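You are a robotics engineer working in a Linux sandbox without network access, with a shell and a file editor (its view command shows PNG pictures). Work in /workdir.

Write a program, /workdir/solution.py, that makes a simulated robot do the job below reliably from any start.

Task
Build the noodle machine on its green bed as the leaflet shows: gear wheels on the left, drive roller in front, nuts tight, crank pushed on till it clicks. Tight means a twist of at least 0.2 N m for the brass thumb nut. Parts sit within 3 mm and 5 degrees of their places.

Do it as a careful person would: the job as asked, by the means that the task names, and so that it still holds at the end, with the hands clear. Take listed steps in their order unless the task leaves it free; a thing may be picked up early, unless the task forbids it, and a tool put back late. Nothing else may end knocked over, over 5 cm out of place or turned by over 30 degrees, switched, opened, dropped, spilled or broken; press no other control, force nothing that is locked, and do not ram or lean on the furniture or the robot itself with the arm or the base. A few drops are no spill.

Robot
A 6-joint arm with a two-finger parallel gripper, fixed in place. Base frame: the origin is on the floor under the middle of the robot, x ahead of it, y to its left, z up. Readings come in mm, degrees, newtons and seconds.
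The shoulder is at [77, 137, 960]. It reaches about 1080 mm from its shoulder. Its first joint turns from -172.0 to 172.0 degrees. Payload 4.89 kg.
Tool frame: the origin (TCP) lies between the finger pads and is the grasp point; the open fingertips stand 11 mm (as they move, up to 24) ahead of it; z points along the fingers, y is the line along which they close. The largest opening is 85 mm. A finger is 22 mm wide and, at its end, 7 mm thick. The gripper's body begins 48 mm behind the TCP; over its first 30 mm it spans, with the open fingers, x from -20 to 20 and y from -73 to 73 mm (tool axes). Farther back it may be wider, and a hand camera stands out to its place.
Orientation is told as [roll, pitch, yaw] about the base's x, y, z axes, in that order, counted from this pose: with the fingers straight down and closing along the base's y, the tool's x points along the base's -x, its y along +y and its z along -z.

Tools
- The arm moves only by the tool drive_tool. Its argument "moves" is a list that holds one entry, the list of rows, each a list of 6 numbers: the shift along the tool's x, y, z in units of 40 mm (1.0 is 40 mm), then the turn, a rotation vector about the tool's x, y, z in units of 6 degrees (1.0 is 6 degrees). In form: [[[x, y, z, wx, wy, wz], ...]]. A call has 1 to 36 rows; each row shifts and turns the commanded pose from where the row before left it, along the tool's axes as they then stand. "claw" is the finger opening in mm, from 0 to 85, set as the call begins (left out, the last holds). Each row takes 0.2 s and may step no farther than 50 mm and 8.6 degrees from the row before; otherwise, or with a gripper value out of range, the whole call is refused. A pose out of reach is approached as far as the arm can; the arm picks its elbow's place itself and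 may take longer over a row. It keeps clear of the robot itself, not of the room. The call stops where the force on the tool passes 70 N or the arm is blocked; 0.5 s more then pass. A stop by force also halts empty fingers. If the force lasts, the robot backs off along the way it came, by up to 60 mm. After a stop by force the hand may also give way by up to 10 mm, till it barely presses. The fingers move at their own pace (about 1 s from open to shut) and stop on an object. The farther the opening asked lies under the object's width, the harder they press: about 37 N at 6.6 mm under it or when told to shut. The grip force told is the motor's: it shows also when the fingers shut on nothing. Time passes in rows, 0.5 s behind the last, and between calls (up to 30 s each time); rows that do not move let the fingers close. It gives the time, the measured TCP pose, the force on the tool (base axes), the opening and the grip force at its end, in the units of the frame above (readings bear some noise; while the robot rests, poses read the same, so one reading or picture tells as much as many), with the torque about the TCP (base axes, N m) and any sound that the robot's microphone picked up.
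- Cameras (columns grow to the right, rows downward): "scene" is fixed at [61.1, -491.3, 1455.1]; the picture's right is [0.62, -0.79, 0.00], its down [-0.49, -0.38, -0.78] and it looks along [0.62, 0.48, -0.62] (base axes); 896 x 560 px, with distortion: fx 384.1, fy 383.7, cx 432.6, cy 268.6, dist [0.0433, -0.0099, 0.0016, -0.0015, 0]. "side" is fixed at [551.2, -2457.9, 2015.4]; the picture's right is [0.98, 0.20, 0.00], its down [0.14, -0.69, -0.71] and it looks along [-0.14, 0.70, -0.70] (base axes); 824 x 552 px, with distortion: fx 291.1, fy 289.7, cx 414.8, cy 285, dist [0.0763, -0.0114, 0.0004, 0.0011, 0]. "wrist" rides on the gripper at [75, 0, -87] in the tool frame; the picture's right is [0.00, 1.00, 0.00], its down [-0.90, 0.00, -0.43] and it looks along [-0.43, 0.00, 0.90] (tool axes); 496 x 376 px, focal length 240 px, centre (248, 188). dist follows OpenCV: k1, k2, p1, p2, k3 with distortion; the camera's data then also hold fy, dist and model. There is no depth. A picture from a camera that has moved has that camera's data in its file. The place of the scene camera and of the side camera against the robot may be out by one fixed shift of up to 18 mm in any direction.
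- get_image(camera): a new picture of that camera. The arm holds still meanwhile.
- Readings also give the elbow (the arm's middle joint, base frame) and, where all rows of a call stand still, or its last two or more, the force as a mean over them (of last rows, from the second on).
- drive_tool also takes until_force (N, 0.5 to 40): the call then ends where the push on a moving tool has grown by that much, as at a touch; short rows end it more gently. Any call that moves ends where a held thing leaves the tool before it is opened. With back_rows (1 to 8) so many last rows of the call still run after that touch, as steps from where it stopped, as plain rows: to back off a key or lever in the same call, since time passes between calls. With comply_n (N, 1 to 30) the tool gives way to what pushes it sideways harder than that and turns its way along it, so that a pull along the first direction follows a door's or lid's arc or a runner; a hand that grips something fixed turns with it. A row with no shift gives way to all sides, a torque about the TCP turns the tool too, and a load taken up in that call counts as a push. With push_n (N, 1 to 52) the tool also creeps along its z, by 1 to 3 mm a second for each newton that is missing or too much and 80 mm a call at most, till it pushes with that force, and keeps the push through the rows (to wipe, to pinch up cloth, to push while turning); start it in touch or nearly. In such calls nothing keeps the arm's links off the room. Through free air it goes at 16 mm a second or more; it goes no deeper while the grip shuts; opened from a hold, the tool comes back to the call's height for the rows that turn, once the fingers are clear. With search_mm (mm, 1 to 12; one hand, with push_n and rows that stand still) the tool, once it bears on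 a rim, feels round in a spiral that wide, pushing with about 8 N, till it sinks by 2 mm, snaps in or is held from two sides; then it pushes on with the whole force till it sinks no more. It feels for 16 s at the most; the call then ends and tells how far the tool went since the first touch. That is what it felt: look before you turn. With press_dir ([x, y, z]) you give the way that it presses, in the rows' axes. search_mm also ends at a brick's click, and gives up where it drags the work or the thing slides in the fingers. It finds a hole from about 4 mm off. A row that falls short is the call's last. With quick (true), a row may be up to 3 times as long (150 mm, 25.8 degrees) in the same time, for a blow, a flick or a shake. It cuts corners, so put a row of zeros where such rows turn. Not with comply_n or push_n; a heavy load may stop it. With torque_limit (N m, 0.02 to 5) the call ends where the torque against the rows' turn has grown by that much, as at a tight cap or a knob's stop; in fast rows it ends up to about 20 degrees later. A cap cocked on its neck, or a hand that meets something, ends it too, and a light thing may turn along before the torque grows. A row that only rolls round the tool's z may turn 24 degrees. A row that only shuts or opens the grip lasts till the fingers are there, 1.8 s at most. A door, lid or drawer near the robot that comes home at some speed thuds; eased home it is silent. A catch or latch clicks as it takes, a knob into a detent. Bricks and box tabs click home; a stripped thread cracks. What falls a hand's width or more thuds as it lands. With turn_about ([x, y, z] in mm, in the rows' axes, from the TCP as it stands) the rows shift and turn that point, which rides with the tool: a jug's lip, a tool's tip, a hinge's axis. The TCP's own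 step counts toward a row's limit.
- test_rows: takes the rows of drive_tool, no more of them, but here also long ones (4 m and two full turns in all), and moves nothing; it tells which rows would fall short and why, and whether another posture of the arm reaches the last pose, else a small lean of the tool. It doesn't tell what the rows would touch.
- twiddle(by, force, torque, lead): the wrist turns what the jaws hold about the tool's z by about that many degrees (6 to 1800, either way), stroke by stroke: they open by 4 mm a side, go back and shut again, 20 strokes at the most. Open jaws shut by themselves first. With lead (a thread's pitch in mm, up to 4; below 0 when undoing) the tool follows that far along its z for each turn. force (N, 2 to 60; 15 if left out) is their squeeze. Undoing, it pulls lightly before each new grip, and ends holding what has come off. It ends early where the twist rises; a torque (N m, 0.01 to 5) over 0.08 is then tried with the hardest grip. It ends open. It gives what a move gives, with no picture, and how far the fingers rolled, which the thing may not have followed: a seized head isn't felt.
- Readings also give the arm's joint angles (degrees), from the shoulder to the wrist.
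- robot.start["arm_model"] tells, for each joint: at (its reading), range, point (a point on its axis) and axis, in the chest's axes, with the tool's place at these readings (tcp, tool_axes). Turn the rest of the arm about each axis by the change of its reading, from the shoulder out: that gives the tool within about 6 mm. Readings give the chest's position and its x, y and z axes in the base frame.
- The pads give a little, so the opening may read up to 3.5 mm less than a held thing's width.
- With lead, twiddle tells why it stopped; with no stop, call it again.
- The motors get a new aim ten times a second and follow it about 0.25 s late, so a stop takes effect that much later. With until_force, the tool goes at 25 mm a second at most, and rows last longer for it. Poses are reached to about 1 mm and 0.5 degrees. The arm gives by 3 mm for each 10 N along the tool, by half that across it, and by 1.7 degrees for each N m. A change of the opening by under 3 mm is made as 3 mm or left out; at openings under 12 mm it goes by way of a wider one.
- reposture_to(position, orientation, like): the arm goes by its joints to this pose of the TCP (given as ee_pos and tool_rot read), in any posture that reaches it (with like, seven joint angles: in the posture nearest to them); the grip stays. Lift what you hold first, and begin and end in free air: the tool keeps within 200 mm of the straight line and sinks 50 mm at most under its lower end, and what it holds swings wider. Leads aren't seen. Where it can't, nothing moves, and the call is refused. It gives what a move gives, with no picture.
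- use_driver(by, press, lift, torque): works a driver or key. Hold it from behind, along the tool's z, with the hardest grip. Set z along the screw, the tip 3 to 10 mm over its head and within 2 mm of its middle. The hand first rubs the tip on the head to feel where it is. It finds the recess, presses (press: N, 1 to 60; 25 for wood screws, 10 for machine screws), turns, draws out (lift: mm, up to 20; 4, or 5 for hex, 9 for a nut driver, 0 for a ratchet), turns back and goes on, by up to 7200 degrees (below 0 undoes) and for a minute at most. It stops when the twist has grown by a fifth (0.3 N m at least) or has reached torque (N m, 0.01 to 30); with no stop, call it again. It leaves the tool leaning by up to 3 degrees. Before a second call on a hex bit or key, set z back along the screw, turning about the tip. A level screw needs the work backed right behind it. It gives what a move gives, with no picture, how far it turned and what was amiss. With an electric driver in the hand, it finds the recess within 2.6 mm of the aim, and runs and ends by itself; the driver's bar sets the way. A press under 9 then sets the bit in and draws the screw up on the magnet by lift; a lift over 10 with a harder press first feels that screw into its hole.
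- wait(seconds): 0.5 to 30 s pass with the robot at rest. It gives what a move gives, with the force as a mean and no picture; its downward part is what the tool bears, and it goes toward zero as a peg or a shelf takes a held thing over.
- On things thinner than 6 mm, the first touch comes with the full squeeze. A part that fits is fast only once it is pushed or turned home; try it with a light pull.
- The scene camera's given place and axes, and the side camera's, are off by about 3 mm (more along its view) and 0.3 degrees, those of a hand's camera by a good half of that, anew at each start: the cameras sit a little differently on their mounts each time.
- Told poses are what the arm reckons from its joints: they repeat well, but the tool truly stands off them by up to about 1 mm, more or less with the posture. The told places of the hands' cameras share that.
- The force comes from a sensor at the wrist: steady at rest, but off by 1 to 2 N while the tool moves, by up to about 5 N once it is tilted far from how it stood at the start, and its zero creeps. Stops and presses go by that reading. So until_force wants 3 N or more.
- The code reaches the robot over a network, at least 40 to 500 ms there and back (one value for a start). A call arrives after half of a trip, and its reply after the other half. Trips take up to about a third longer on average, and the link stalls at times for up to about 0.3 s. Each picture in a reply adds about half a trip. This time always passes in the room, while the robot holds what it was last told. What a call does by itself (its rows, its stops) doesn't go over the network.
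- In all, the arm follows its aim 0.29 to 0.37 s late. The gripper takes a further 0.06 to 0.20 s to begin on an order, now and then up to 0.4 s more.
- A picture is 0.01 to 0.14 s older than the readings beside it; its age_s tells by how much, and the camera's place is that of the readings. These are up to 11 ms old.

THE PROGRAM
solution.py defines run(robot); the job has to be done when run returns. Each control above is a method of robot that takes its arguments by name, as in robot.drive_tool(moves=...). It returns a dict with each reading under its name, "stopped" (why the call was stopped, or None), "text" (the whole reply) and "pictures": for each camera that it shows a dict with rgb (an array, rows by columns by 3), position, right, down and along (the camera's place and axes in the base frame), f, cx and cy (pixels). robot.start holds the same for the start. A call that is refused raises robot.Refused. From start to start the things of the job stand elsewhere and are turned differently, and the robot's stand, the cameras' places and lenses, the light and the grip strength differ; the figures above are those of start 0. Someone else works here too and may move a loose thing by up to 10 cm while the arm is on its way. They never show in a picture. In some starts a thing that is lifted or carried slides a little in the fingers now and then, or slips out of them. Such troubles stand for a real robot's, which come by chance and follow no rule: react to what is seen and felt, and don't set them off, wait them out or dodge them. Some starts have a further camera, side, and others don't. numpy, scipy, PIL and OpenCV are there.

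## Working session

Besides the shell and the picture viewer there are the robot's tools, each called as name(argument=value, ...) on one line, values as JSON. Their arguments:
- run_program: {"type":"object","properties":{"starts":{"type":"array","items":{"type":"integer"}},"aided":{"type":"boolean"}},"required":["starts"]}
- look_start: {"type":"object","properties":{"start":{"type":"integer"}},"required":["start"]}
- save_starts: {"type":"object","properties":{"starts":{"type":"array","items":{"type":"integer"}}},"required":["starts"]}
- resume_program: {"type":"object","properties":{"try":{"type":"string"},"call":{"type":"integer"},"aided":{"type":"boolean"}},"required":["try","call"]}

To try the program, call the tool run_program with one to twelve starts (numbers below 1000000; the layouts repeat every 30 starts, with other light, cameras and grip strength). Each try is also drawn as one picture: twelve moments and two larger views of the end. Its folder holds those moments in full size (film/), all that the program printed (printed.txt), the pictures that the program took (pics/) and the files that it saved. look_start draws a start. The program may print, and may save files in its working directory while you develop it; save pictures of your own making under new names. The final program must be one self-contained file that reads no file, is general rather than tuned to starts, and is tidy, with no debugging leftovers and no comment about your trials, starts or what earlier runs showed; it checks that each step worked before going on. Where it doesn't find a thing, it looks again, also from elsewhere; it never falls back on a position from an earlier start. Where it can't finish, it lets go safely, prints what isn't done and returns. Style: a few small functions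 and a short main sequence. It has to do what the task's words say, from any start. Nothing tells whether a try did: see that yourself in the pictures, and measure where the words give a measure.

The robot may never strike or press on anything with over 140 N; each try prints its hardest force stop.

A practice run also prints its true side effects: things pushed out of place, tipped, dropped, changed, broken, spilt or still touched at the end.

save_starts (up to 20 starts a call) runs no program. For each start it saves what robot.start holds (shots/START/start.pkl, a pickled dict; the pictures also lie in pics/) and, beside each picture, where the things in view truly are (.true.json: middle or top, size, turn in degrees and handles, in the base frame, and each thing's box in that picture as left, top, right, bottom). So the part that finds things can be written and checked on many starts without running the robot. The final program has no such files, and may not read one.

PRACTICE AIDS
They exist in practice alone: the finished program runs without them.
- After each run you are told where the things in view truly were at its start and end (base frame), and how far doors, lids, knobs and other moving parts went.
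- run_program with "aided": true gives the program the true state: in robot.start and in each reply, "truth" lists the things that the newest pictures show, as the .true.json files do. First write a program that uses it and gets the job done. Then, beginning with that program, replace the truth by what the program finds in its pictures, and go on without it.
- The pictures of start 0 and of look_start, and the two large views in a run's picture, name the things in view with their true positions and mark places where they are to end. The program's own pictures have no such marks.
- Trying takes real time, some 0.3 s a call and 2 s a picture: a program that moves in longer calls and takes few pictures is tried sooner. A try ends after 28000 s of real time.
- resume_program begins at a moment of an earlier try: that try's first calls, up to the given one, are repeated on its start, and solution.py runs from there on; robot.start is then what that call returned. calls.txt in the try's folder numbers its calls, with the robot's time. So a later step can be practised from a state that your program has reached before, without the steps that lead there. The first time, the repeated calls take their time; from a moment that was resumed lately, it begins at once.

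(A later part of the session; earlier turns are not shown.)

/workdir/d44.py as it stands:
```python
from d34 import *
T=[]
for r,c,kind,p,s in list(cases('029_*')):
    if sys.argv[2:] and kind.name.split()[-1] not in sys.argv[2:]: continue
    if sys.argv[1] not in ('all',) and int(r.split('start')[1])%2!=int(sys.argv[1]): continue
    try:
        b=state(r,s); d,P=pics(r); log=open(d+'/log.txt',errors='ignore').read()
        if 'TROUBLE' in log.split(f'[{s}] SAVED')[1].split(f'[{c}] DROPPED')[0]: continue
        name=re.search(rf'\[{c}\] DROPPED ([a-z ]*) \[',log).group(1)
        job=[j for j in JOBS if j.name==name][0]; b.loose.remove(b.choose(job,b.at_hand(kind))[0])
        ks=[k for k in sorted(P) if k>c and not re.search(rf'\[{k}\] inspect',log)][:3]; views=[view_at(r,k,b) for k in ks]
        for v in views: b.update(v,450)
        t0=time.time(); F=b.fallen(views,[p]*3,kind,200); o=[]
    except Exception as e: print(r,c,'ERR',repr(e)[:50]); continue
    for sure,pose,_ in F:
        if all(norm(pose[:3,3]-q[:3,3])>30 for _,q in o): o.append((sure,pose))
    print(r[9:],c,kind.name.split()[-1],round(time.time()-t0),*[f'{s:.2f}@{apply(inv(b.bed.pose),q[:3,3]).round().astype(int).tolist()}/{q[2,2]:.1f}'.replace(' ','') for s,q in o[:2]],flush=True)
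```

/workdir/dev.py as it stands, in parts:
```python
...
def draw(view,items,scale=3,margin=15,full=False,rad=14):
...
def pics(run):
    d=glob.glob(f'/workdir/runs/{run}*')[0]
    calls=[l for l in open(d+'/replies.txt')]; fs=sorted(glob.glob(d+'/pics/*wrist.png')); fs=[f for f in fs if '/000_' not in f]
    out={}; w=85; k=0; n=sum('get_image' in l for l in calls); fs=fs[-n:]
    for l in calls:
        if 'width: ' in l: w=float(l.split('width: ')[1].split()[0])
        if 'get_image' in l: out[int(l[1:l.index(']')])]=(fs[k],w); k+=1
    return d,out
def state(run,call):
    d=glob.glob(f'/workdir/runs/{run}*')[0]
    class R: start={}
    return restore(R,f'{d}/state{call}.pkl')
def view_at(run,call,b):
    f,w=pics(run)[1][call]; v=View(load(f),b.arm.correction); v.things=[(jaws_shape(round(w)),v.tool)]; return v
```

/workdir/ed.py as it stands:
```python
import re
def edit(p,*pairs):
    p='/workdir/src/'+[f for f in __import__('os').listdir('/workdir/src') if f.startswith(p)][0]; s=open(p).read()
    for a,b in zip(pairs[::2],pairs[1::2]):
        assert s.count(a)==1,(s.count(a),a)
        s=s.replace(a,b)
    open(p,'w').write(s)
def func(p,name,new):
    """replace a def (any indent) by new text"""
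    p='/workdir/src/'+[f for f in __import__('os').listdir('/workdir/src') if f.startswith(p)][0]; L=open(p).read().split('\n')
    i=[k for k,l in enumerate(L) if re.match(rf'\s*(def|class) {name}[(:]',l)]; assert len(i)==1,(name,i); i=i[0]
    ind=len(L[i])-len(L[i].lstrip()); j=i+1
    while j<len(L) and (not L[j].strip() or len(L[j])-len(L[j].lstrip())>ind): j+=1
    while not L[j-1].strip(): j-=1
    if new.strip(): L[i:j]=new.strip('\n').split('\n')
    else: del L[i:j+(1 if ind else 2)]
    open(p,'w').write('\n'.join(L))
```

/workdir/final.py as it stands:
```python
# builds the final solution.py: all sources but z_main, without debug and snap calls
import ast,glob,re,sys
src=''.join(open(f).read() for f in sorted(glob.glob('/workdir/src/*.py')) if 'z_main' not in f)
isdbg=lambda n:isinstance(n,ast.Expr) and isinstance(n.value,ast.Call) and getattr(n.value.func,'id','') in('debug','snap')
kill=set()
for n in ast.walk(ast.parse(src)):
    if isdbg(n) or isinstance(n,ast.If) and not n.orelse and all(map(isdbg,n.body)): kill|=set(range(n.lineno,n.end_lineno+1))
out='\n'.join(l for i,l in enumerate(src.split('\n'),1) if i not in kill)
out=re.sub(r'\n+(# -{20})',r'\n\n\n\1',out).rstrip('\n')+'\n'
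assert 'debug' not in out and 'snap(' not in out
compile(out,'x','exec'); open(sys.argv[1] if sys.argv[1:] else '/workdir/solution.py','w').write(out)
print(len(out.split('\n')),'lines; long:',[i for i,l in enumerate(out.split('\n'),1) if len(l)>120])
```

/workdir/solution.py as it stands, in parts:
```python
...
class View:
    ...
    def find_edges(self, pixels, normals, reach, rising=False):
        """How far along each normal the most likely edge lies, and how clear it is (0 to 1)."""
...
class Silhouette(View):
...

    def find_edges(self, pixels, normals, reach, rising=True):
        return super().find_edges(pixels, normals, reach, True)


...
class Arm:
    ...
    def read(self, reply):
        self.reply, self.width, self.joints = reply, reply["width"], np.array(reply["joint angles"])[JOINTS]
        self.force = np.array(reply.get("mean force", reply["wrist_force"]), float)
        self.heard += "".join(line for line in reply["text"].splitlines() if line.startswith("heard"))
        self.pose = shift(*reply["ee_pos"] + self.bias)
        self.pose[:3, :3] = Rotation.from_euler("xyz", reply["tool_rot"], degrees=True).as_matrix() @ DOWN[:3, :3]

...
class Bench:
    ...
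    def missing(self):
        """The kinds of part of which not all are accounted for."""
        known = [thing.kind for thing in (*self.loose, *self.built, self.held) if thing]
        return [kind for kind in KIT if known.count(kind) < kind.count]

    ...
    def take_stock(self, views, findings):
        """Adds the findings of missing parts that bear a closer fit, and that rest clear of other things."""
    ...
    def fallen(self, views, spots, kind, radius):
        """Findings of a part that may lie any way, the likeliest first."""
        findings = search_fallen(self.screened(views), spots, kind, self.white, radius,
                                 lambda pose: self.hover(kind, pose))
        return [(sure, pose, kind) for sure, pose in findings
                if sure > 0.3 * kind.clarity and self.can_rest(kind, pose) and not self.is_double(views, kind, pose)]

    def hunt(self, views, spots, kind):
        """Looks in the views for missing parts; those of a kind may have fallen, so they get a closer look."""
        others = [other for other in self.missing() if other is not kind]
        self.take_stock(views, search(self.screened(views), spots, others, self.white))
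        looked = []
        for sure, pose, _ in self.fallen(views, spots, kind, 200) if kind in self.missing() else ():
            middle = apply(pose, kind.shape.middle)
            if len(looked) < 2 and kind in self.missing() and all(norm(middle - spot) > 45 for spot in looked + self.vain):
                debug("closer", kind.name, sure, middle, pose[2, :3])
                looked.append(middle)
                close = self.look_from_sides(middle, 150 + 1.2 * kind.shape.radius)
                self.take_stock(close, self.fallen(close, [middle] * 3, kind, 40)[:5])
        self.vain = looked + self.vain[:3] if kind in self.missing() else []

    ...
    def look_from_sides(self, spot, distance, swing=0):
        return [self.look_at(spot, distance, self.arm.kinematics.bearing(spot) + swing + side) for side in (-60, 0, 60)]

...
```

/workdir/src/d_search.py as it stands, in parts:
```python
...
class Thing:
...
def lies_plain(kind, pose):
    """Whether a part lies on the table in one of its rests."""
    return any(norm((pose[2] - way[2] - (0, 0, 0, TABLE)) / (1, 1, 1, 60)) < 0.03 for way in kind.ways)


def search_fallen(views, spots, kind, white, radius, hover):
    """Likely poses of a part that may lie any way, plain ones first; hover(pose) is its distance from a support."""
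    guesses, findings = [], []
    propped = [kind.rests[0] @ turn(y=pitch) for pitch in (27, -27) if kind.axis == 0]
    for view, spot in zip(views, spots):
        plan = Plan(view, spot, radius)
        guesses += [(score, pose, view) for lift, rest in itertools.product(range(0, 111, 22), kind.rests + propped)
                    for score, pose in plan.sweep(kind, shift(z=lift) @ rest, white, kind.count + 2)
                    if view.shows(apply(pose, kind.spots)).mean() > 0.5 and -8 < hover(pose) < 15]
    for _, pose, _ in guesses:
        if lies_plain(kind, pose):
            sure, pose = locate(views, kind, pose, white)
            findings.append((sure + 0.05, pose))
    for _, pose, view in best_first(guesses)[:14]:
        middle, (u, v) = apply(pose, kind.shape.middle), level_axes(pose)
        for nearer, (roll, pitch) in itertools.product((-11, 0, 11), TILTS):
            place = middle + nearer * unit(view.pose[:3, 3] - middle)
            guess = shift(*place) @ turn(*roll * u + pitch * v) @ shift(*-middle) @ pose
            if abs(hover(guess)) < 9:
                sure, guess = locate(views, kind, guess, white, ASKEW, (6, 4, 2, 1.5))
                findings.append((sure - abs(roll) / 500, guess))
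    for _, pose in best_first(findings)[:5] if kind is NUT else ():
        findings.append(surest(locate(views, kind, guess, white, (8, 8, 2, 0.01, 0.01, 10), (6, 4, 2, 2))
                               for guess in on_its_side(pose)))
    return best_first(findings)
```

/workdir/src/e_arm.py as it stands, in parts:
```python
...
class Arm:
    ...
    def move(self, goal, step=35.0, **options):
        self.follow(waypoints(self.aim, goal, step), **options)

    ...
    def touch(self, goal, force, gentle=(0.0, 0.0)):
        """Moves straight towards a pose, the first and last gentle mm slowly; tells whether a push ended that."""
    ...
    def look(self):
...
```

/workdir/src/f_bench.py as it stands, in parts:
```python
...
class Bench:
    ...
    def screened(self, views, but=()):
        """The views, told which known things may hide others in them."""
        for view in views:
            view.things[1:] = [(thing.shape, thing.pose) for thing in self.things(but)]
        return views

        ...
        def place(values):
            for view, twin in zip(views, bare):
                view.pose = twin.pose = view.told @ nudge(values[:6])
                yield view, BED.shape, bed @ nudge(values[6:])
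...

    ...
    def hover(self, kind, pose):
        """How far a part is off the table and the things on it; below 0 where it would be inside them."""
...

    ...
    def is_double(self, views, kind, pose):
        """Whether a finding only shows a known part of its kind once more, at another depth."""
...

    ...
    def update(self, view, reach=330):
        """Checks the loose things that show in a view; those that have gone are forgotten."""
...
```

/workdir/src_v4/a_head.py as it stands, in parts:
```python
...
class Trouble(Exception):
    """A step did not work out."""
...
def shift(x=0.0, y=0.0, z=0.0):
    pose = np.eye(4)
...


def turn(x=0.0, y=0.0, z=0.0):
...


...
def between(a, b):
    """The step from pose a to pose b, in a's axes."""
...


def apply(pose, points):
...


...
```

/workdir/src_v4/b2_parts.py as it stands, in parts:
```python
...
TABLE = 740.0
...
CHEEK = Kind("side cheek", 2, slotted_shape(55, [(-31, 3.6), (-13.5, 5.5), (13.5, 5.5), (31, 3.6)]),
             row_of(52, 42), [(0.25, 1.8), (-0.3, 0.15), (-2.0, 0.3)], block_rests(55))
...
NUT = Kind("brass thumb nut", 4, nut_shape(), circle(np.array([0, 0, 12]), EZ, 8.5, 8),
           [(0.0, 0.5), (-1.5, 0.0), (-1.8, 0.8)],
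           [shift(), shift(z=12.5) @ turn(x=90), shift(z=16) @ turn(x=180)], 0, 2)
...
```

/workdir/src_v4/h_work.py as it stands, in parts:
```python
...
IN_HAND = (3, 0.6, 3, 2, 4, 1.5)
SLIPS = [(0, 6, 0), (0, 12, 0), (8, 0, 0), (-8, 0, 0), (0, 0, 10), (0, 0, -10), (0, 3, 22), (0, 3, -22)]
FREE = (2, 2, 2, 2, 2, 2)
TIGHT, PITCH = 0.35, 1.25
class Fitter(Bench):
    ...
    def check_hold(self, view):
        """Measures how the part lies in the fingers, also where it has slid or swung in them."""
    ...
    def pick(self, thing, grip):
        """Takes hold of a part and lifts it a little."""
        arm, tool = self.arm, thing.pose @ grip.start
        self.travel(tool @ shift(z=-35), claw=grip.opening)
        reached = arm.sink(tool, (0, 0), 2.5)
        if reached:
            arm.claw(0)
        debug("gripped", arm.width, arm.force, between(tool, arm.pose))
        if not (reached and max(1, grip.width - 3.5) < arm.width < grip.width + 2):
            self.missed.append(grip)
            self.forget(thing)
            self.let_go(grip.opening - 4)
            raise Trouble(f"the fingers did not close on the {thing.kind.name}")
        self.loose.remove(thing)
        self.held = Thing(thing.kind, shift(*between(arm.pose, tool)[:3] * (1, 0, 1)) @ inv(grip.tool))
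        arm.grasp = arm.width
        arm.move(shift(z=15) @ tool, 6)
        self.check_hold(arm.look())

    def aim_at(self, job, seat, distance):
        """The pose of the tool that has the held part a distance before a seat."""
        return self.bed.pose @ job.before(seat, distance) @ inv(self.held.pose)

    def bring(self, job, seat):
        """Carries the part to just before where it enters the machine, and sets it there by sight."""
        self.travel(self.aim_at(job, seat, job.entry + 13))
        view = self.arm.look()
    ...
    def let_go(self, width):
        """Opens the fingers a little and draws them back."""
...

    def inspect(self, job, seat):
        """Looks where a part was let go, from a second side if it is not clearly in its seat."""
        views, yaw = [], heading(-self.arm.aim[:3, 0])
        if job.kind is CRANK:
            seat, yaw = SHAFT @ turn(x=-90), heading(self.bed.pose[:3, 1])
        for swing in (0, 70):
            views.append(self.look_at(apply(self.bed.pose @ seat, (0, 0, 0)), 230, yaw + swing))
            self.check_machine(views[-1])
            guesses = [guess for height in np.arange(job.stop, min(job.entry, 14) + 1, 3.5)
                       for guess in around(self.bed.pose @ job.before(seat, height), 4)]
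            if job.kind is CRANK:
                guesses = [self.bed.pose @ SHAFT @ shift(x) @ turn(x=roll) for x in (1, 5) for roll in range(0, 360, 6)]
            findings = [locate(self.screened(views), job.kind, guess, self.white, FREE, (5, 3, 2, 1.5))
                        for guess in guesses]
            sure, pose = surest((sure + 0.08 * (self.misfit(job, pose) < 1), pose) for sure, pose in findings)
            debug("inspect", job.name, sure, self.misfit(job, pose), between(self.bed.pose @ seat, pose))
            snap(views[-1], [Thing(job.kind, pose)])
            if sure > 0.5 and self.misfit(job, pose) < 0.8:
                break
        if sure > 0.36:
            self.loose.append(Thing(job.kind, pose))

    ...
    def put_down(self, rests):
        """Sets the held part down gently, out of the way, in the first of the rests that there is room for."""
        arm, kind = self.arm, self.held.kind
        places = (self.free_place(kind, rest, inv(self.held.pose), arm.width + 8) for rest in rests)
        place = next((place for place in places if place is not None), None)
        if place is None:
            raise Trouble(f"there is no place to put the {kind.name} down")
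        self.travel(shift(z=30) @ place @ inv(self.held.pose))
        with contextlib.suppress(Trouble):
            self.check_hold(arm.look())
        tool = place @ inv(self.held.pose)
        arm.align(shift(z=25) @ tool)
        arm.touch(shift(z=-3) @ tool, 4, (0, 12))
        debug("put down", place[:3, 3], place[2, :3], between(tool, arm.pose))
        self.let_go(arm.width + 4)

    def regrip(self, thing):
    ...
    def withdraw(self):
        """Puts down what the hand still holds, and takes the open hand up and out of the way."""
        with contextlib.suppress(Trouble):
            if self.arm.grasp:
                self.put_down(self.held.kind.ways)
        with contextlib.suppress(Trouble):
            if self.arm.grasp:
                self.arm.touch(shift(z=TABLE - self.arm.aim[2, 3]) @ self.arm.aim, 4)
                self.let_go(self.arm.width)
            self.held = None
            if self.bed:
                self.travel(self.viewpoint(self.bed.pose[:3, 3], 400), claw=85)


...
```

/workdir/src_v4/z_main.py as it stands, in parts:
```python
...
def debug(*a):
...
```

```bash
cd /workdir && cat > /tmp/e.py <<'E'
from ed import *
edit('h_','''SLIPS = [(0, 6, 0), (0, 12, 0), (8, 0, 0), (-8, 0, 0), (0, 0, 10), (0, 0, -10), (0, 3, 22), (0, 3, -22)]
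''','''SLIPS = ([(x, z, 0) for x, z in itertools.product((0, 8, -8), (0, 6, 12, 18))]
         + [(0, z, swing) for z, swing in itertools.product((2, 12), (10, -10, 22, -22))])
''','''        arm.move(shift(z=15) @ tool, 6)
        self.check_hold(arm.look())
''','''        arm.move(shift(z=15) @ tool, 6)
        try:
            self.check_hold(arm.look())
            if norm(between(inv(grip.tool), self.held.pose)[:3]) > 12:
                raise Trouble(f"the {thing.kind.name} has slid in the fingers")
        except Trouble:
            self.set_down(tool)
            self.loose.append(thing)
            raise
''','''        arm.touch(shift(z=-3) @ tool, 4, (0, 12))
        debug("put down", place[:3, 3], place[2, :3], between(tool, arm.pose))
        self.let_go(arm.width + 4)
''','''        self.set_down(tool)
        debug("put down", place[:3, 3], place[2, :3])
        if lies_plain(kind, place):
            self.loose.append(Thing(kind, place))
''','''    def inspect(self, job, seat):''','''    def set_down(self, tool):
        """Lowers the hand to a pose till the held part touches, and lets it go."""
        self.arm.touch(shift(z=-3) @ tool, 4, (0, 12))
        self.let_go(self.arm.width + 2)

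    def inspect(self, job, seat):''','''                self.arm.touch(shift(z=TABLE - self.arm.aim[2, 3]) @ self.arm.aim, 4)
                self.let_go(self.arm.width)
''','''                self.set_down(shift(z=TABLE - self.arm.aim[2, 3]) @ self.arm.aim)
''')
E
PYTHONPATH=. python3 /tmp/e.py; cat > d53.py <<'E'
from d34 import *
r='032_start103'; b=state(r,55); kind=CHEEK; b.loose=[t for t in b.loose if t.kind is not CHEEK]; d,P=pics(r); ks=[k for k in sorted(P) if k>138][:3]; views=[view_at(r,k,b) for k in ks]
for v in views: b.update(v,450)
p=np.array([629,281,750.]); F=search_fallen(b.screened(views),[p]*3,kind,b.white,200,lambda q:b.hover(kind,q))
for s,q in F[:5]: print(round(s,2),apply(q,kind.shape.middle).round(),q[2,:3].round(2),round(b.hover(kind,q),1),b.is_double(views,kind,q))
cv2.imwrite('v/a.png',np.hstack([cv2.resize(draw(v,[(kind.shape,F[0][1])],scale=2,rad=12,full=True)[150:600,200:800],None,fx=.7,fy=.7,interpolation=cv2.INTER_AREA) for v in views]))
E
python3 d53.py
```

```text
0.28 [570. 304. 802.] [-0.98  0.22  0.01] -2.1 False
0.26 [570. 303. 788.] [-0.93  0.37  0.01] -7.2 False
0.25 [544. 284. 856.] [-0.93  0.37 -0.05] 10.5 False
0.25 [572. 301. 796.] [-0.94  0.33  0.04] -1.3 False
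0.24 [618. 328. 750.] [0. 1. 0.] 0.2 False
```

View /workdir/v/a.png

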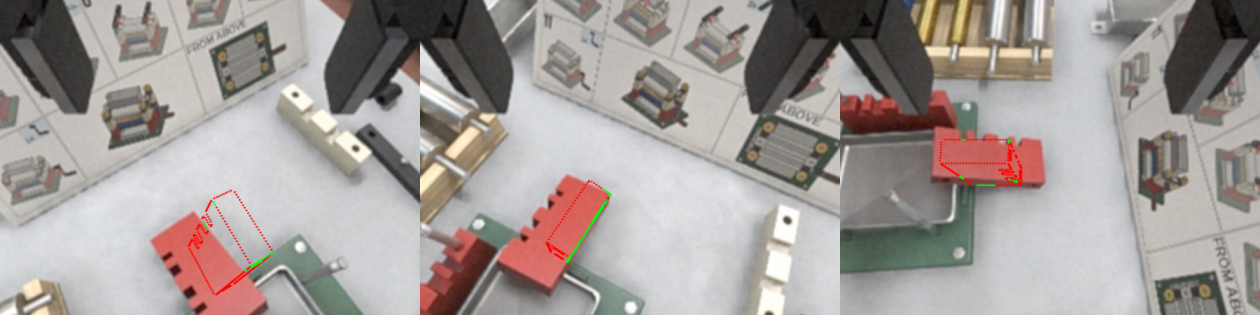

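```bash
cd /workdir && cat > /tmp/e.py <<'E'
from ed import *
edit('d_','''    propped = [kind.rests[0] @ turn(y=pitch) for pitch in (27, -27) if kind.axis == 0]
''','''    propped = [turn(y=pitch) @ rest for pitch, rest in itertools.product((26, -26), kind.rests)
               if abs(rest[2, 0]) < 0.5 and kind is not NUT]
''')
E
PYTHONPATH=. python3 /tmp/e.py; time python3 d53.py; (OMP_NUM_THREADS=1 python3 d44.py 0 pan cheek block comb roller > v/new0.txt 2>&1 &) ; OMP_NUM_THREADS=1 python3 d44.py 1 pan cheek block comb roller > v/new1.txt 2>&1; while pgrep -f d44.py >/dev/null; do sleep 2; done; cat v/new0.txt v/new1.txt | cut -c1-75
```

```text
0.77 [567. 326. 771.] [ 0.39  0.92 -0.  ] -0.5 False
0.77 [567. 326. 771.] [ 0.39  0.92 -0.  ] -0.5 False
0.76 [567. 326. 771.] [ 0.39  0.92 -0.  ] -0.5 False
0.76 [567. 326. 771.] [ 0.39  0.92 -0.  ] -0.6 False
0.76 [567. 326. 771.] [ 0.39  0.92 -0.  ] -0.6 False
Still running in the background as job /tmp/bash_jobs.1000/78800410c0bd (pid 12526).
real	0m51.685s
user	0m51.331s
sys	0m0.255s
```

```bash
cd /workdir && cat v/new0.txt v/new1.txt | cut -c1-48; sed -n '/DROPPED front left thumb/,$p' runs/032_start104/log.txt | grep -a 'closer\|no free view' | cut -c1-110 | head -4
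```

```text
74 34 pan 26 0.97@[-5,139,-4]/1.0 0.38@[11,126,3
74 80 cheek 51 0.83@[128,58,-4]/-0.0 0.66@[183,6
74 209 comb 51 0.80@[-62,-16,64]/0.1 0.73@[-175,
74 316 block 46 0.93@[213,-1,-3]/-0.0 0.84@[187,
76 50 cheek 52 0.39@[-230,-204,40]/-1.0 0.39@[-1
78 85 roller 56 0.38@[-131,-5,53]/1.0 0.25@[-134
78 213 comb 44 0.79@[-121,-11,-10]/-0.0
80 50 cheek 48 0.81@[-49,151,-4]/-0.0 0.60@[-59,
80 174 roller 58 0.46@[-137,-3,49]/1.0 0.27@[-15
80 259 block 47 0.84@[163,83,-4]/0.0 0.70@[203,8
80 309 roller 61 0.43@[-131,58,2]/1.0 0.25@[-3,2
73 102 roller 52 0.46@[-193,57,33]/1.0 0.28@[-21
73 155 comb 48 0.79@[-217,-9,18]/-0.1
73 250 roller 56 0.35@[-132,73,6]/1.0 0.24@[-4,2
75 83 roller 50 0.57@[-17,-22,46]/0.9 0.36@[-187
77 81 roller 57 0.51@[-10,10,37]/0.9 0.27@[9,8,8
79 50 cheek 47 0.78@[94,-126,-5]/0.1 0.59@[116,-
79 209 block 48 0.48@[240,-31,-3]/-0.0
029_start79 353 ERR TypeError("'NoneType' object
79 444 roller 48 0.67@[-181,75,36]/1.0 0.32@[-23
[420] closer brass thumb nut 0.38 [310.36  43.46 748.  ] [-0.  0.  1.]
[426] closer brass thumb nut 0.32 [615.93  80.8  776.89] [-0.21  0.07 -0.98]
[446] closer brass thumb nut 0.59 [ 974.69 -152.6   748.  ] [ 0. -0.  1.]
[450] TROUBLE front left thumb nut there is no free view of a place [ 922.6  -109.94  835.08] 85.2
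```

```bash
cd /workdir && cat > /tmp/e.py <<'E'
from ed import *
edit('f_','''        for sure, pose, _ in self.fallen(views, spots, kind, 200) if kind in self.missing() else ():
            middle = apply(pose, kind.shape.middle)
            if len(looked) < 2 and kind in self.missing() and all(norm(middle - spot) > 45 for spot in looked + self.vain):
                debug("closer", kind.name, sure, middle, pose[2, :3])
                looked.append(middle)
                close = self.look_from_sides(middle, 150 + 1.2 * kind.shape.radius)
                self.take_stock(close, self.fallen(close, [middle] * 3, kind, 40)[:5])
''','''        for _, pose, _ in self.fallen(views, spots, kind, 200) if kind in self.missing() else ():
            middle = apply(pose, kind.shape.middle)
            is_new = all(norm(middle - spot) > 45 for spot in looked + self.vain)
            if is_new and len(looked) < 2 and kind in self.missing():
                debug("closer", kind.name, middle, pose[2, :3])
                looked.append(middle)
                with contextlib.suppress(Trouble):
                    close = self.look_from_sides(middle, 150 + 1.2 * kind.shape.radius)
                    self.take_stock(close, self.fallen(close, [middle] * 3, kind, 40)[:5])
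''')
E
PYTHONPATH=. python3 /tmp/e.py; python3 final.py; python3 - <<'E'
import ast,re
src=open('/workdir/solution.py').read(); t=ast.parse(src)
for f in ast.walk(t):
    if isinstance(f,ast.FunctionDef):
        st={n.id for n in ast.walk(f) if isinstance(n,ast.Name) and isinstance(n.ctx,ast.Store)}|{a.arg for a in f.args.args}
        ld={n.id for n in ast.walk(f) if isinstance(n,ast.Name) and isinstance(n.ctx,ast.Load)}
        u=st-ld-{'_','self'}
        if u: print('unused in',f.name,u)
names=[n.name for n in ast.walk(t) if isinstance(n,(ast.FunctionDef,ast.ClassDef))]+[x.id for n in t.body if isinstance(n,ast.Assign) for g in n.targets for x in ast.walk(g) if isinstance(x,ast.Name)]
print('defined once only:',[n for n in names if len(re.findall(r'\b'+n+r'\b',src))<2])
print([l.strip() for l in src.split('\n') if '#' in l and '----' not in l]); print(re.findall(r'open\(|print\(|truth|pickle',src))
print(sorted((f.end_lineno-f.lineno+1,f.name) for f in ast.walk(t) if isinstance(f,ast.FunctionDef))[-5:])
E
python3 -c "import solution"; cp -r src src_v5
```

```text
1745 lines; long: []
unused in find_edges {'rising'}
defined once only: ['run']
['sure *= 0.8  # a contour alone proves less than all the edges']
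['print(']
[(21, 'calibrate'), (21, 'complete'), (24, 'pick'), (26, 'search_fallen'), (28, 'settle')]
```

```bash
cd /workdir && cat > /tmp/e.py <<'E'
from ed import *
edit('c_','''    def find_edges(self, pixels, normals, reach, rising=True):
        return super().find_edges(pixels, normals, reach, True)
''','''    def find_edges(self, pixels, normals, reach, *_):
        """Only an edge from dull to yellow counts."""
        return super().find_edges(pixels, normals, reach, rising=True)
''')
E
PYTHONPATH=. python3 /tmp/e.py; python3 final.py; python3 -c "import solution"; cp solution.py final_a.py
```

```text
1746 lines; long: []
```

run_program(starts=[105,106,107,108,109,110,111,112,113,114])

```text
start 105: the program ran to its end; ended at 1550 s after 396 calls; force stops 0; side effects: none; picture: runs/033_start105/film.png
truly, at the start (base frame, mm): flour pan middle [695.0, -341.0, 751.0], turned -42.0 degrees; side cheek middle [271.0, -290.0, 768.0], turned -128.0 degrees; bearing block middle [418.0, -335.0, 760.0], turned 62.0 degrees; top bar middle [352.0, -402.0, 752.0], turned -45.0 degrees; side cheek middle [545.0, -424.0, 768.0], turned -45.0 degrees; bearing block middle [508.0, -517.0, 760.0], turned 1.0 degrees; top bar middle [384.0, -203.0, 752.0], turned -113.0 degrees; noodle comb middle [697.0, -66.0, 773.0], turned -130.0 degrees; noodle comb middle [722.0, -86.0, 773.0], turned -130.0 degrees; grooved roller middle [755.0, -108.0, 780.0], turned -40.0 degrees; grooved roller middle [789.0, -137.0, 780.0], turned -40.0 degrees; long drive roller middle [822.0, -176.0, 780.0], turned -40.0 degrees; short smooth roller middle [868.0, -204.0, 780.0], turned -40.0 degrees; dough hopper middle [968.0, -329.0, 760.0], turned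 -139.0 degrees; brass thumb nut middle [239.0, -394.0, 748.0], turned -170.0 degrees; brass thumb nut middle [447.0, -405.0, 748.0], turned -57.0 degrees
truly, at the end (base frame, mm): flour pan middle [555.0, -244.0, 765.0], turned 45.0 degrees; side cheek middle [508.0, -291.0, 781.0], turned -45.0 degrees; bearing block middle [508.0, -291.0, 829.0], turned -45.0 degrees; top bar middle [602.0, -197.0, 861.0], turned -45.0 degrees; side cheek middle [603.0, -197.0, 781.0], turned -45.0 degrees; bearing block middle [602.0, -198.0, 829.0], turned -45.0 degrees; top bar middle [509.0, -291.0, 861.0], turned -45.0 degrees; noodle comb middle [578.0, -265.0, 793.0], turned -135.0 degrees; noodle comb middle [534.0, -222.0, 793.0], turned -136.0 degrees; grooved roller middle [568.0, -250.0, 803.0], turned -46.0 degrees; grooved roller middle [548.0, -232.0, 803.0], turned -45.0 degrees; long drive roller middle [540.0, -233.0, 843.0], turned 135.0 degrees; short smooth roller middle [572.0, -254.0, 843.0], turned -45.0 degrees; dough hopper middle [556.0, -244.0, 883.0], turned -135.0 degrees; brass thumb nut middle [634.0, -230.0, 871.0], turned 123.0 degrees; brass thumb nut middle [541.0, -323.0, 871.0], turned 129.0 degrees

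start 106: the program ran to its end; ended at 1547 s after 432 calls; force stops 0; side effects: none; picture: runs/033_start106/film.png
truly, at the start (base frame, mm): flour pan middle [713.0, -264.0, 751.0], turned -57.0 degrees; side cheek middle [492.0, -17.0, 768.0], turned -167.0 degrees; bearing block middle [348.0, -228.0, 760.0], turned -42.0 degrees; top bar middle [349.0, -337.0, 752.0], turned -46.0 degrees; side cheek middle [550.0, -316.0, 768.0], turned 159.0 degrees; bearing block middle [519.0, -420.0, 760.0], turned -33.0 degrees; top bar middle [468.0, -437.0, 752.0], turned -45.0 degrees; noodle comb middle [629.0, 79.0, 773.0], turned -134.0 degrees; noodle comb middle [652.0, 57.0, 773.0], turned -134.0 degrees; grooved roller middle [684.0, 33.0, 780.0], turned -44.0 degrees; grooved roller middle [716.0, 2.0, 780.0], turned -44.0 degrees; long drive roller middle [747.0, -39.0, 780.0], turned -44.0 degrees; short smooth roller middle [791.0, -69.0, 780.0], turned -44.0 degrees; dough hopper middle [951.0, -185.0, 760.0], turned 87.0 degrees; brass thumb nut middle [268.0, -347.0, 748.0], turned -148.0 degrees; brass thumb nut middle [314.0, -374.0, 748.0], turned -138.0 degrees
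truly, at the end (base frame, mm): flour pan middle [556.0, -172.0, 765.0], turned 45.0 degrees; side cheek middle [602.0, -126.0, 781.0], turned 135.0 degrees; bearing block middle [508.0, -220.0, 829.0], turned -45.0 degrees; top bar middle [602.0, -126.0, 861.0], turned -45.0 degrees; side cheek middle [508.0, -221.0, 781.0], turned 135.0 degrees; bearing block middle [602.0, -126.0, 829.0], turned -45.0 degrees; top bar middle [509.0, -220.0, 861.0], turned -45.0 degrees; noodle comb middle [578.0, -194.0, 793.0], turned -135.0 degrees; noodle comb middle [535.0, -150.0, 793.0], turned -135.0 degrees; grooved roller middle [567.0, -180.0, 803.0], turned -45.0 degrees; grooved roller middle [549.0, -161.0, 803.0], turned -45.0 degrees; long drive roller middle [540.0, -162.0, 843.0], turned 135.0 degrees; short smooth roller middle [572.0, -183.0, 843.0], turned -45.0 degrees; dough hopper middle [556.0, -172.0, 883.0], turned -135.0 degrees; brass thumb nut middle [541.0, -252.0, 871.0], turned 131.0 degrees; brass thumb nut middle [476.0, -187.0, 871.0], turned 152.0 degrees

start 107: the program ran to its end; ended at 1800 s after 436 calls; force stops 0; side effects: none; picture: runs/033_start107/film.png
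truly, at the start (base frame, mm): flour pan middle [736.0, -224.0, 751.0], turned -49.0 degrees; side cheek middle [474.0, -214.0, 768.0], turned -50.0 degrees; bearing block middle [412.0, -296.0, 760.0], turned 87.0 degrees; top bar middle [502.0, -30.0, 752.0], turned 90.0 degrees; side cheek middle [598.0, -328.0, 768.0], turned -38.0 degrees; bearing block middle [545.0, -366.0, 760.0], turned -29.0 degrees; top bar middle [333.0, -205.0, 752.0], turned 54.0 degrees; noodle comb middle [733.0, 86.0, 773.0], turned -133.0 degrees; noodle comb middle [757.0, 64.0, 773.0], turned -133.0 degrees; grooved roller middle [789.0, 41.0, 780.0], turned -43.0 degrees; grooved roller middle [822.0, 11.0, 780.0], turned -43.0 degrees; long drive roller middle [853.0, -29.0, 780.0], turned -43.0 degrees; short smooth roller middle [898.0, -59.0, 780.0], turned -43.0 degrees; dough hopper middle [988.0, -148.0, 760.0], turned 3.0 degrees; brass thumb nut middle [313.0, -318.0, 748.0], turned -125.0 degrees; brass thumb nut middle [278.0, -277.0, 748.0], turned -133.0 degrees
truly, at the end (base frame, mm): flour pan middle [590.0, -139.0, 765.0], turned 45.0 degrees; side cheek middle [543.0, -185.0, 781.0], turned -45.0 degrees; bearing block middle [638.0, -91.0, 829.0], turned 134.0 degrees; top bar middle [544.0, -185.0, 861.0], turned 135.0 degrees; side cheek middle [637.0, -92.0, 781.0], turned -45.0 degrees; bearing block middle [543.0, -184.0, 829.0], turned -45.0 degrees; top bar middle [638.0, -91.0, 861.0], turned 135.0 degrees; noodle comb middle [612.0, -160.0, 793.0], turned -135.0 degrees; noodle comb middle [568.0, -116.0, 793.0], turned -135.0 degrees; grooved roller middle [602.0, -144.0, 803.0], turned -45.0 degrees; grooved roller middle [584.0, -125.0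, 803.0], turned -45.0 degrees; long drive roller middle [575.0, -126.0, 843.0], turned 134.0 degrees; short smooth roller middle [607.0, -147.0, 843.0], turned -46.0 degrees; dough hopper middle [591.0, -138.0, 883.0], turned 45.0 degrees; brass thumb nut middle [511.0, -152.0, 871.0], turned 167.0 degrees; brass thumb nut middle [670.0, -124.0, 871.0], turned 158.0 degrees

start 108: the program ran to its end; ended at 2458 s after 591 calls; force stops 0; side effects: none; picture: runs/033_start108/film.png
truly, at the start (base frame, mm): flour pan middle [729.0, -297.0, 751.0], turned -45.0 degrees; side cheek middle [295.0, -312.0, 768.0], turned -137.0 degrees; bearing block middle [431.0, -268.0, 760.0], turned -47.0 degrees; top bar middle [417.0, -392.0, 752.0], turned -50.0 degrees; side cheek middle [537.0, -373.0, 768.0], turned -163.0 degrees; bearing block middle [609.0, -485.0, 760.0], turned 55.0 degrees; top bar middle [520.0, -92.0, 752.0], turned 40.0 degrees; noodle comb middle [680.0, 58.0, 773.0], turned -141.0 degrees; noodle comb middle [700.0, 33.0, 773.0], turned -141.0 degrees; grooved roller middle [728.0, 6.0, 780.0], turned -51.0 degrees; grooved roller middle [757.0, -29.0, 780.0], turned -51.0 degrees; long drive roller middle [782.0, -73.0, 780.0], turned -51.0 degrees; short smooth roller middle [821.0, -109.0, 780.0], turned -51.0 degrees; dough hopper middle [914.0, -209.0, 760.0], turned 19.0 degrees; brass thumb nut middle [369.0, -305.0, 748.0], turned -132.0 degrees; brass thumb nut middle [354.0, -421.0, 748.0], turned -26.0 degrees
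truly, at the end (base frame, mm): flour pan middle [590.0, -209.0, 765.0], turned 45.0 degrees; side cheek middle [544.0, -254.0, 781.0], turned -45.0 degrees; bearing block middle [544.0, -256.0, 829.0], turned -45.0 degrees; top bar middle [544.0, -255.0, 861.0], turned -46.0 degrees; side cheek middle [638.0, -162.0, 781.0], turned 134.0 degrees; bearing block middle [638.0, -162.0, 829.0], turned 135.0 degrees; top bar middle [638.0, -162.0, 861.0], turned -45.0 degrees; noodle comb middle [612.0, -231.0, 793.0], turned -136.0 degrees; noodle comb middle [569.0, -187.0, 793.0], turned -136.0 degrees; grooved roller middle [603.0, -215.0, 803.0], turned -46.0 degrees; grooved roller middle [585.0, -195.0, 803.0], turned -46.0 degrees; long drive roller middle [575.0, -198.0, 843.0], turned 135.0 degrees; short smooth roller middle [607.0, -218.0, 843.0], turned -45.0 degrees; dough hopper middle [592.0, -209.0, 883.0], turned 45.0 degrees; brass thumb nut middle [605.0, -129.0, 871.0], turned 40.0 degrees; brass thumb nut middle [670.0, -194.0, 871.0], turned -91.0 degrees

start 109: the program ran to its end; ended at 4412 s after 925 calls; force stops 0; side effects: none; picture: runs/033_start109/film.png
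truly, at the start (base frame, mm): flour pan middle [634.0, 176.0, 751.0], turned 172.0 degrees; side cheek middle [364.0, 117.0, 768.0], turned 156.0 degrees; bearing block middle [401.0, 33.0, 760.0], turned 1.0 degrees; top bar middle [400.0, -17.0, 752.0], turned 3.0 degrees; side cheek middle [579.0, 29.0, 768.0], turned -13.0 degrees; bearing block middle [673.0, 23.0, 760.0], turned -88.0 degrees; top bar middle [577.0, -30.0, 752.0], turned 4.0 degrees; noodle comb middle [403.0, 494.0, 773.0], turned -117.0 degrees; noodle comb middle [432.0, 479.0, 773.0], turned -117.0 degrees; grooved roller middle [469.0, 466.0, 780.0], turned -27.0 degrees; grooved roller middle [509.0, 445.0, 780.0], turned -27.0 degrees; long drive roller middle [549.0, 415.0, 780.0], turned -27.0 degrees; short smooth roller middle [600.0, 399.0, 780.0], turned -27.0 degrees; dough hopper middle [799.0, 443.0, 760.0], turned -161.0 degrees; brass thumb nut middle [301.0, -5.0, 748.0], turned -98.0 degrees; brass thumb nut middle [424.0, -115.0, 748.0], turned -101.0 degrees
truly, at the end (base frame, mm): flour pan middle [465.0, 219.0, 765.0], turned -89.0 degrees; side cheek middle [464.0, 286.0, 781.0], turned -179.0 degrees; bearing block middle [465.0, 285.0, 829.0], turned 0.0 degrees; top bar middle [465.0, 285.0, 861.0], turned 0.0 degrees; side cheek middle [464.0, 153.0, 781.0], turned 180.0 degrees; bearing block middle [465.0, 153.0, 829.0], turned 0.0 degrees; top bar middle [465.0, 153.0, 861.0], turned 0.0 degrees; noodle comb middle [496.0, 220.0, 793.0], turned -90.0 degrees; noodle comb middle [433.0, 220.0, 793.0], turned -90.0 degrees; grooved roller middle [478.0, 224.0, 803.0], turned 0.0 degrees; grooved roller middle [451.0, 224.0, 803.0], turned 0.0 degrees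; long drive roller middle [447.0, 214.0, 843.0], turned 0.0 degrees; short smooth roller middle [483.0, 224.0, 843.0], turned 0.0 degrees; dough hopper middle [520.0, 341.0, 795.0], turned -175.0 degrees; brass thumb nut middle [419.0, 286.0, 871.0], turned -122.0 degrees; brass thumb nut middle [511.0, 286.0, 871.0], turned -125.0 degrees
Stopped, as a dough hopper is not to be found. Not done: dough hopper, crank.

start 110: the program ran to its end; ended at 2007 s after 478 calls; force stops 0; side effects: none; picture: runs/033_start110/film.png
truly, at the start (base frame, mm): flour pan middle [708.0, -188.0, 751.0], turned -41.0 degrees; side cheek middle [429.0, -170.0, 768.0], turned -73.0 degrees; bearing block middle [323.0, -119.0, 760.0], turned -150.0 degrees; top bar middle [461.0, 16.0, 752.0], turned -137.0 degrees; side cheek middle [624.0, -268.0, 768.0], turned -51.0 degrees; bearing block middle [554.0, -307.0, 760.0], turned -23.0 degrees; top bar middle [430.0, -272.0, 752.0], turned -51.0 degrees; noodle comb middle [671.0, 165.0, 773.0], turned -129.0 degrees; noodle comb middle [696.0, 145.0, 773.0], turned -129.0 degrees; grooved roller middle [729.0, 123.0, 780.0], turned -39.0 degrees; grooved roller middle [764.0, 95.0, 780.0], turned -39.0 degrees; long drive roller middle [797.0, 57.0, 780.0], turned -39.0 degrees; short smooth roller middle [844.0, 30.0, 780.0], turned -39.0 degrees; dough hopper middle [992.0, -45.0, 760.0], turned 120.0 degrees; brass thumb nut middle [351.0, -197.0, 748.0], turned -171.0 degrees; brass thumb nut middle [348.0, -283.0, 748.0], turned 2.0 degrees
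truly, at the end (base frame, mm): flour pan middle [591.0, -68.0, 765.0], turned 45.0 degrees; side cheek middle [543.0, -113.0, 781.0], turned -45.0 degrees; bearing block middle [638.0, -21.0, 829.0], turned 135.0 degrees; top bar middle [637.0, -21.0, 861.0], turned 135.0 degrees; side cheek middle [637.0, -20.0, 781.0], turned -45.0 degrees; bearing block middle [544.0, -114.0, 829.0], turned -45.0 degrees; top bar middle [544.0, -114.0, 861.0], turned -45.0 degrees; noodle comb middle [612.0, -88.0, 793.0], turned -135.0 degrees; noodle comb middle [569.0, -44.0, 793.0], turned -135.0 degrees; grooved roller middle [602.0, -73.0, 803.0], turned -45.0 degrees; grooved roller middle [583.0, -54.0, 803.0], turned -45.0 degrees; long drive roller middle [575.0, -57.0, 843.0], turned 135.0 degrees; short smooth roller middle [607.0, -77.0, 843.0], turned -45.0 degrees; dough hopper middle [591.0, -67.0, 883.0], turned -135.0 degrees; brass thumb nut middle [511.0, -81.0, 871.0], turned 120.0 degrees; brass thumb nut middle [605.0, 12.0, 871.0], turned -70.0 degrees

start 111: the program ran to its end; ended at 1459 s after 393 calls; force stops 0; side effects: none; picture: runs/033_start111/film.png
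truly, at the start (base frame, mm): flour pan middle [678.0, -362.0, 751.0], turned -50.0 degrees; side cheek middle [357.0, -337.0, 768.0], turned 128.0 degrees; bearing block middle [435.0, -148.0, 760.0], turned -148.0 degrees; top bar middle [348.0, -415.0, 752.0], turned -53.0 degrees; side cheek middle [581.0, -454.0, 768.0], turned -53.0 degrees; bearing block middle [467.0, -365.0, 760.0], turned -47.0 degrees; top bar middle [488.0, -497.0, 752.0], turned -51.0 degrees; noodle comb middle [626.0, -2.0, 773.0], turned -129.0 degrees; noodle comb middle [651.0, -22.0, 773.0], turned -129.0 degrees; grooved roller middle [684.0, -43.0, 780.0], turned -39.0 degrees; grooved roller middle [719.0, -71.0, 780.0], turned -39.0 degrees; long drive roller middle [752.0, -110.0, 780.0], turned -39.0 degrees; short smooth roller middle [799.0, -137.0, 780.0], turned -39.0 degrees; dough hopper middle [922.0, -237.0, 760.0], turned 69.0 degrees; brass thumb nut middle [239.0, -383.0, 748.0], turned -123.0 degrees; brass thumb nut middle [303.0, -441.0, 748.0], turned -132.0 degrees
truly, at the end (base frame, mm): flour pan middle [555.0, -244.0, 765.0], turned 45.0 degrees; side cheek middle [602.0, -197.0, 781.0], turned 135.0 degrees; bearing block middle [602.0, -197.0, 829.0], turned 135.0 degrees; top bar middle [509.0, -291.0, 861.0], turned -45.0 degrees; side cheek middle [508.0, -290.0, 781.0], turned -45.0 degrees; bearing block middle [508.0, -291.0, 829.0], turned -45.0 degrees; top bar middle [603.0, -197.0, 861.0], turned -45.0 degrees; noodle comb middle [576.0, -265.0, 793.0], turned -135.0 degrees; noodle comb middle [533.0, -221.0, 793.0], turned -135.0 degrees; grooved roller middle [568.0, -250.0, 803.0], turned -45.0 degrees; grooved roller middle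 [549.0, -231.0, 803.0], turned -45.0 degrees; long drive roller middle [540.0, -233.0, 843.0], turned 135.0 degrees; short smooth roller middle [572.0, -254.0, 843.0], turned -45.0 degrees; dough hopper middle [556.0, -243.0, 883.0], turned -135.0 degrees; brass thumb nut middle [569.0, -165.0, 871.0], turned 168.0 degrees; brass thumb nut middle [476.0, -258.0, 871.0], turned 70.0 degrees

start 112: the program ran to its end; ended at 1676 s after 443 calls; force stops 0; side effects: none; picture: runs/033_start112/film.png
truly, at the start (base frame, mm): flour pan middle [722.0, -190.0, 751.0], turned -49.0 degrees; side cheek middle [429.0, -35.0, 768.0], turned 50.0 degrees; bearing block middle [523.0, -201.0, 760.0], turned -29.0 degrees; top bar middle [390.0, -162.0, 752.0], turned 42.0 degrees; side cheek middle [607.0, -360.0, 768.0], turned 40.0 degrees; bearing block middle [513.0, -279.0, 760.0], turned -40.0 degrees; top bar middle [476.0, -312.0, 752.0], turned -54.0 degrees; noodle comb middle [710.0, 154.0, 773.0], turned -142.0 degrees; noodle comb middle [729.0, 129.0, 773.0], turned -142.0 degrees; grooved roller middle [757.0, 100.0, 780.0], turned -52.0 degrees; grooved roller middle [784.0, 65.0, 780.0], turned -52.0 degrees; long drive roller middle [808.0, 20.0, 780.0], turned -52.0 degrees; short smooth roller middle [847.0, -17.0, 780.0], turned -52.0 degrees; dough hopper middle [999.0, -118.0, 760.0], turned 88.0 degrees; brass thumb nut middle [317.0, -126.0, 748.0], turned 94.0 degrees; brass thumb nut middle [377.0, -241.0, 748.0], turned 141.0 degrees
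truly, at the end (base frame, mm): flour pan middle [591.0, -67.0, 765.0], turned 45.0 degrees; side cheek middle [543.0, -114.0, 781.0], turned -45.0 degrees; bearing block middle [544.0, -114.0, 829.0], turned -45.0 degrees; top bar middle [638.0, -21.0, 861.0], turned -45.0 degrees; side cheek middle [636.0, -20.0, 781.0], turned -45.0 degrees; bearing block middle [637.0, -20.0, 829.0], turned -45.0 degrees; top bar middle [544.0, -114.0, 861.0], turned -44.0 degrees; noodle comb middle [612.0, -89.0, 793.0], turned -135.0 degrees; noodle comb middle [568.0, -44.0, 793.0], turned -135.0 degrees; grooved roller middle [602.0, -73.0, 803.0], turned -45.0 degrees; grooved roller middle [584.0, -54.0, 803.0], turned -45.0 degrees; long drive roller middle [575.0, -56.0, 843.0], turned 135.0 degrees; short smooth roller middle [607.0, -77.0, 843.0], turned -45.0 degrees; dough hopper middle [591.0, -67.0, 883.0], turned -135.0 degrees; brass thumb nut middle [670.0, -53.0, 871.0], turned 26.0 degrees; brass thumb nut middle [605.0, 12.0, 871.0], turned 72.0 degrees

start 113: the program ran to its end; ended at 1648 s after 435 calls; force stops 0; side effects: none; picture: runs/033_start113/film.png
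truly, at the start (base frame, mm): flour pan middle [628.0, 281.0, 751.0], turned -8.0 degrees; side cheek middle [342.0, 83.0, 768.0], turned 40.0 degrees; bearing block middle [322.0, 197.0, 760.0], turned 40.0 degrees; top bar middle [458.0, 67.0, 752.0], turned -59.0 degrees; side cheek middle [621.0, 157.0, 768.0], turned 170.0 degrees; bearing block middle [622.0, 83.0, 760.0], turned -26.0 degrees; top bar middle [582.0, 15.0, 752.0], turned 0.0 degrees; noodle comb middle [398.0, 499.0, 773.0], turned -81.0 degrees; noodle comb middle [429.0, 504.0, 773.0], turned -81.0 degrees; grooved roller middle [467.0, 514.0, 780.0], turned 9.0 degrees; grooved roller middle [512.0, 521.0, 780.0], turned 9.0 degrees; long drive roller middle [563.0, 520.0, 780.0], turned 9.0 degrees; short smooth roller middle [614.0, 536.0, 780.0], turned 9.0 degrees; dough hopper middle [767.0, 516.0, 760.0], turned 8.0 degrees; brass thumb nut middle [358.0, -63.0, 748.0], turned -112.0 degrees; brass thumb nut middle [322.0, 7.0, 748.0], turned -90.0 degrees
truly, at the end (base frame, mm): flour pan middle [465.0, 269.0, 765.0], turned 90.0 degrees; side cheek middle [464.0, 337.0, 781.0], turned 0.0 degrees; bearing block middle [466.0, 336.0, 829.0], turned 0.0 degrees; top bar middle [465.0, 204.0, 861.0], turned 0.0 degrees; side cheek middle [464.0, 203.0, 781.0], turned 180.0 degrees; bearing block middle [466.0, 203.0, 829.0], turned 0.0 degrees; top bar middle [465.0, 336.0, 861.0], turned 1.0 degrees; noodle comb middle [496.0, 270.0, 793.0], turned -90.0 degrees; noodle comb middle [433.0, 270.0, 793.0], turned -90.0 degrees; grooved roller middle [478.0, 274.0, 803.0], turned 0.0 degrees; grooved roller middle [451.0, 274.0, 803.0], turned 0.0 degrees; long drive roller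 middle [447.0, 266.0, 843.0], turned 180.0 degrees; short smooth roller middle [485.0, 273.0, 843.0], turned 0.0 degrees; dough hopper middle [465.0, 270.0, 883.0], turned 90.0 degrees; brass thumb nut middle [511.0, 336.0, 871.0], turned -135.0 degrees; brass thumb nut middle [419.0, 336.0, 871.0], turned -114.0 degrees

start 114: the program ran to its end; ended at 1516 s after 407 calls; force stops 0; side effects: none; picture: runs/033_start114/film.png
truly, at the start (base frame, mm): flour pan middle [710.0, -328.0, 751.0], turned 146.0 degrees; side cheek middle [497.0, -332.0, 768.0], turned -53.0 degrees; bearing block middle [420.0, -180.0, 760.0], turned -113.0 degrees; top bar middle [360.0, -312.0, 752.0], turned -25.0 degrees; side cheek middle [616.0, -437.0, 768.0], turned 130.0 degrees; bearing block middle [507.0, -422.0, 760.0], turned -53.0 degrees; top bar middle [476.0, -460.0, 752.0], turned -43.0 degrees; noodle comb middle [718.0, 18.0, 773.0], turned -153.0 degrees; noodle comb middle [733.0, -10.0, 773.0], turned -153.0 degrees; grooved roller middle [755.0, -43.0, 780.0], turned -63.0 degrees; grooved roller middle [775.0, -83.0, 780.0], turned -63.0 degrees; long drive roller middle [791.0, -132.0, 780.0], turned -63.0 degrees; short smooth roller middle [822.0, -175.0, 780.0], turned -63.0 degrees; dough hopper middle [972.0, -239.0, 760.0], turned -139.0 degrees; brass thumb nut middle [262.0, -356.0, 748.0], turned -141.0 degrees; brass thumb nut middle [316.0, -378.0, 748.0], turned -157.0 degrees
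truly, at the end (base frame, mm): flour pan middle [591.0, -209.0, 765.0], turned -135.0 degrees; side cheek middle [638.0, -162.0, 781.0], turned -45.0 degrees; bearing block middle [638.0, -162.0, 829.0], turned -45.0 degrees; top bar middle [544.0, -256.0, 861.0], turned -45.0 degrees; side cheek middle [543.0, -255.0, 781.0], turned 135.0 degrees; bearing block middle [544.0, -255.0, 829.0], turned -45.0 degrees; top bar middle [638.0, -162.0, 861.0], turned -45.0 degrees; noodle comb middle [612.0, -231.0, 793.0], turned -135.0 degrees; noodle comb middle [568.0, -186.0, 793.0], turned -135.0 degrees; grooved roller middle [604.0, -215.0, 803.0], turned -46.0 degrees; grooved roller middle [585.0, -195.0, 803.0], turned -45.0 degrees; long drive roller middle [575.0, -197.0, 843.0], turned 135.0 degrees; short smooth roller middle [607.0, -218.0, 843.0], turned -45.0 degrees; dough hopper middle [591.0, -208.0, 883.0], turned -135.0 degrees; brass thumb nut middle [511.0, -223.0, 871.0], turned 151.0 degrees; brass thumb nut middle [605.0, -129.0, 871.0], turned 136.0 degrees
```

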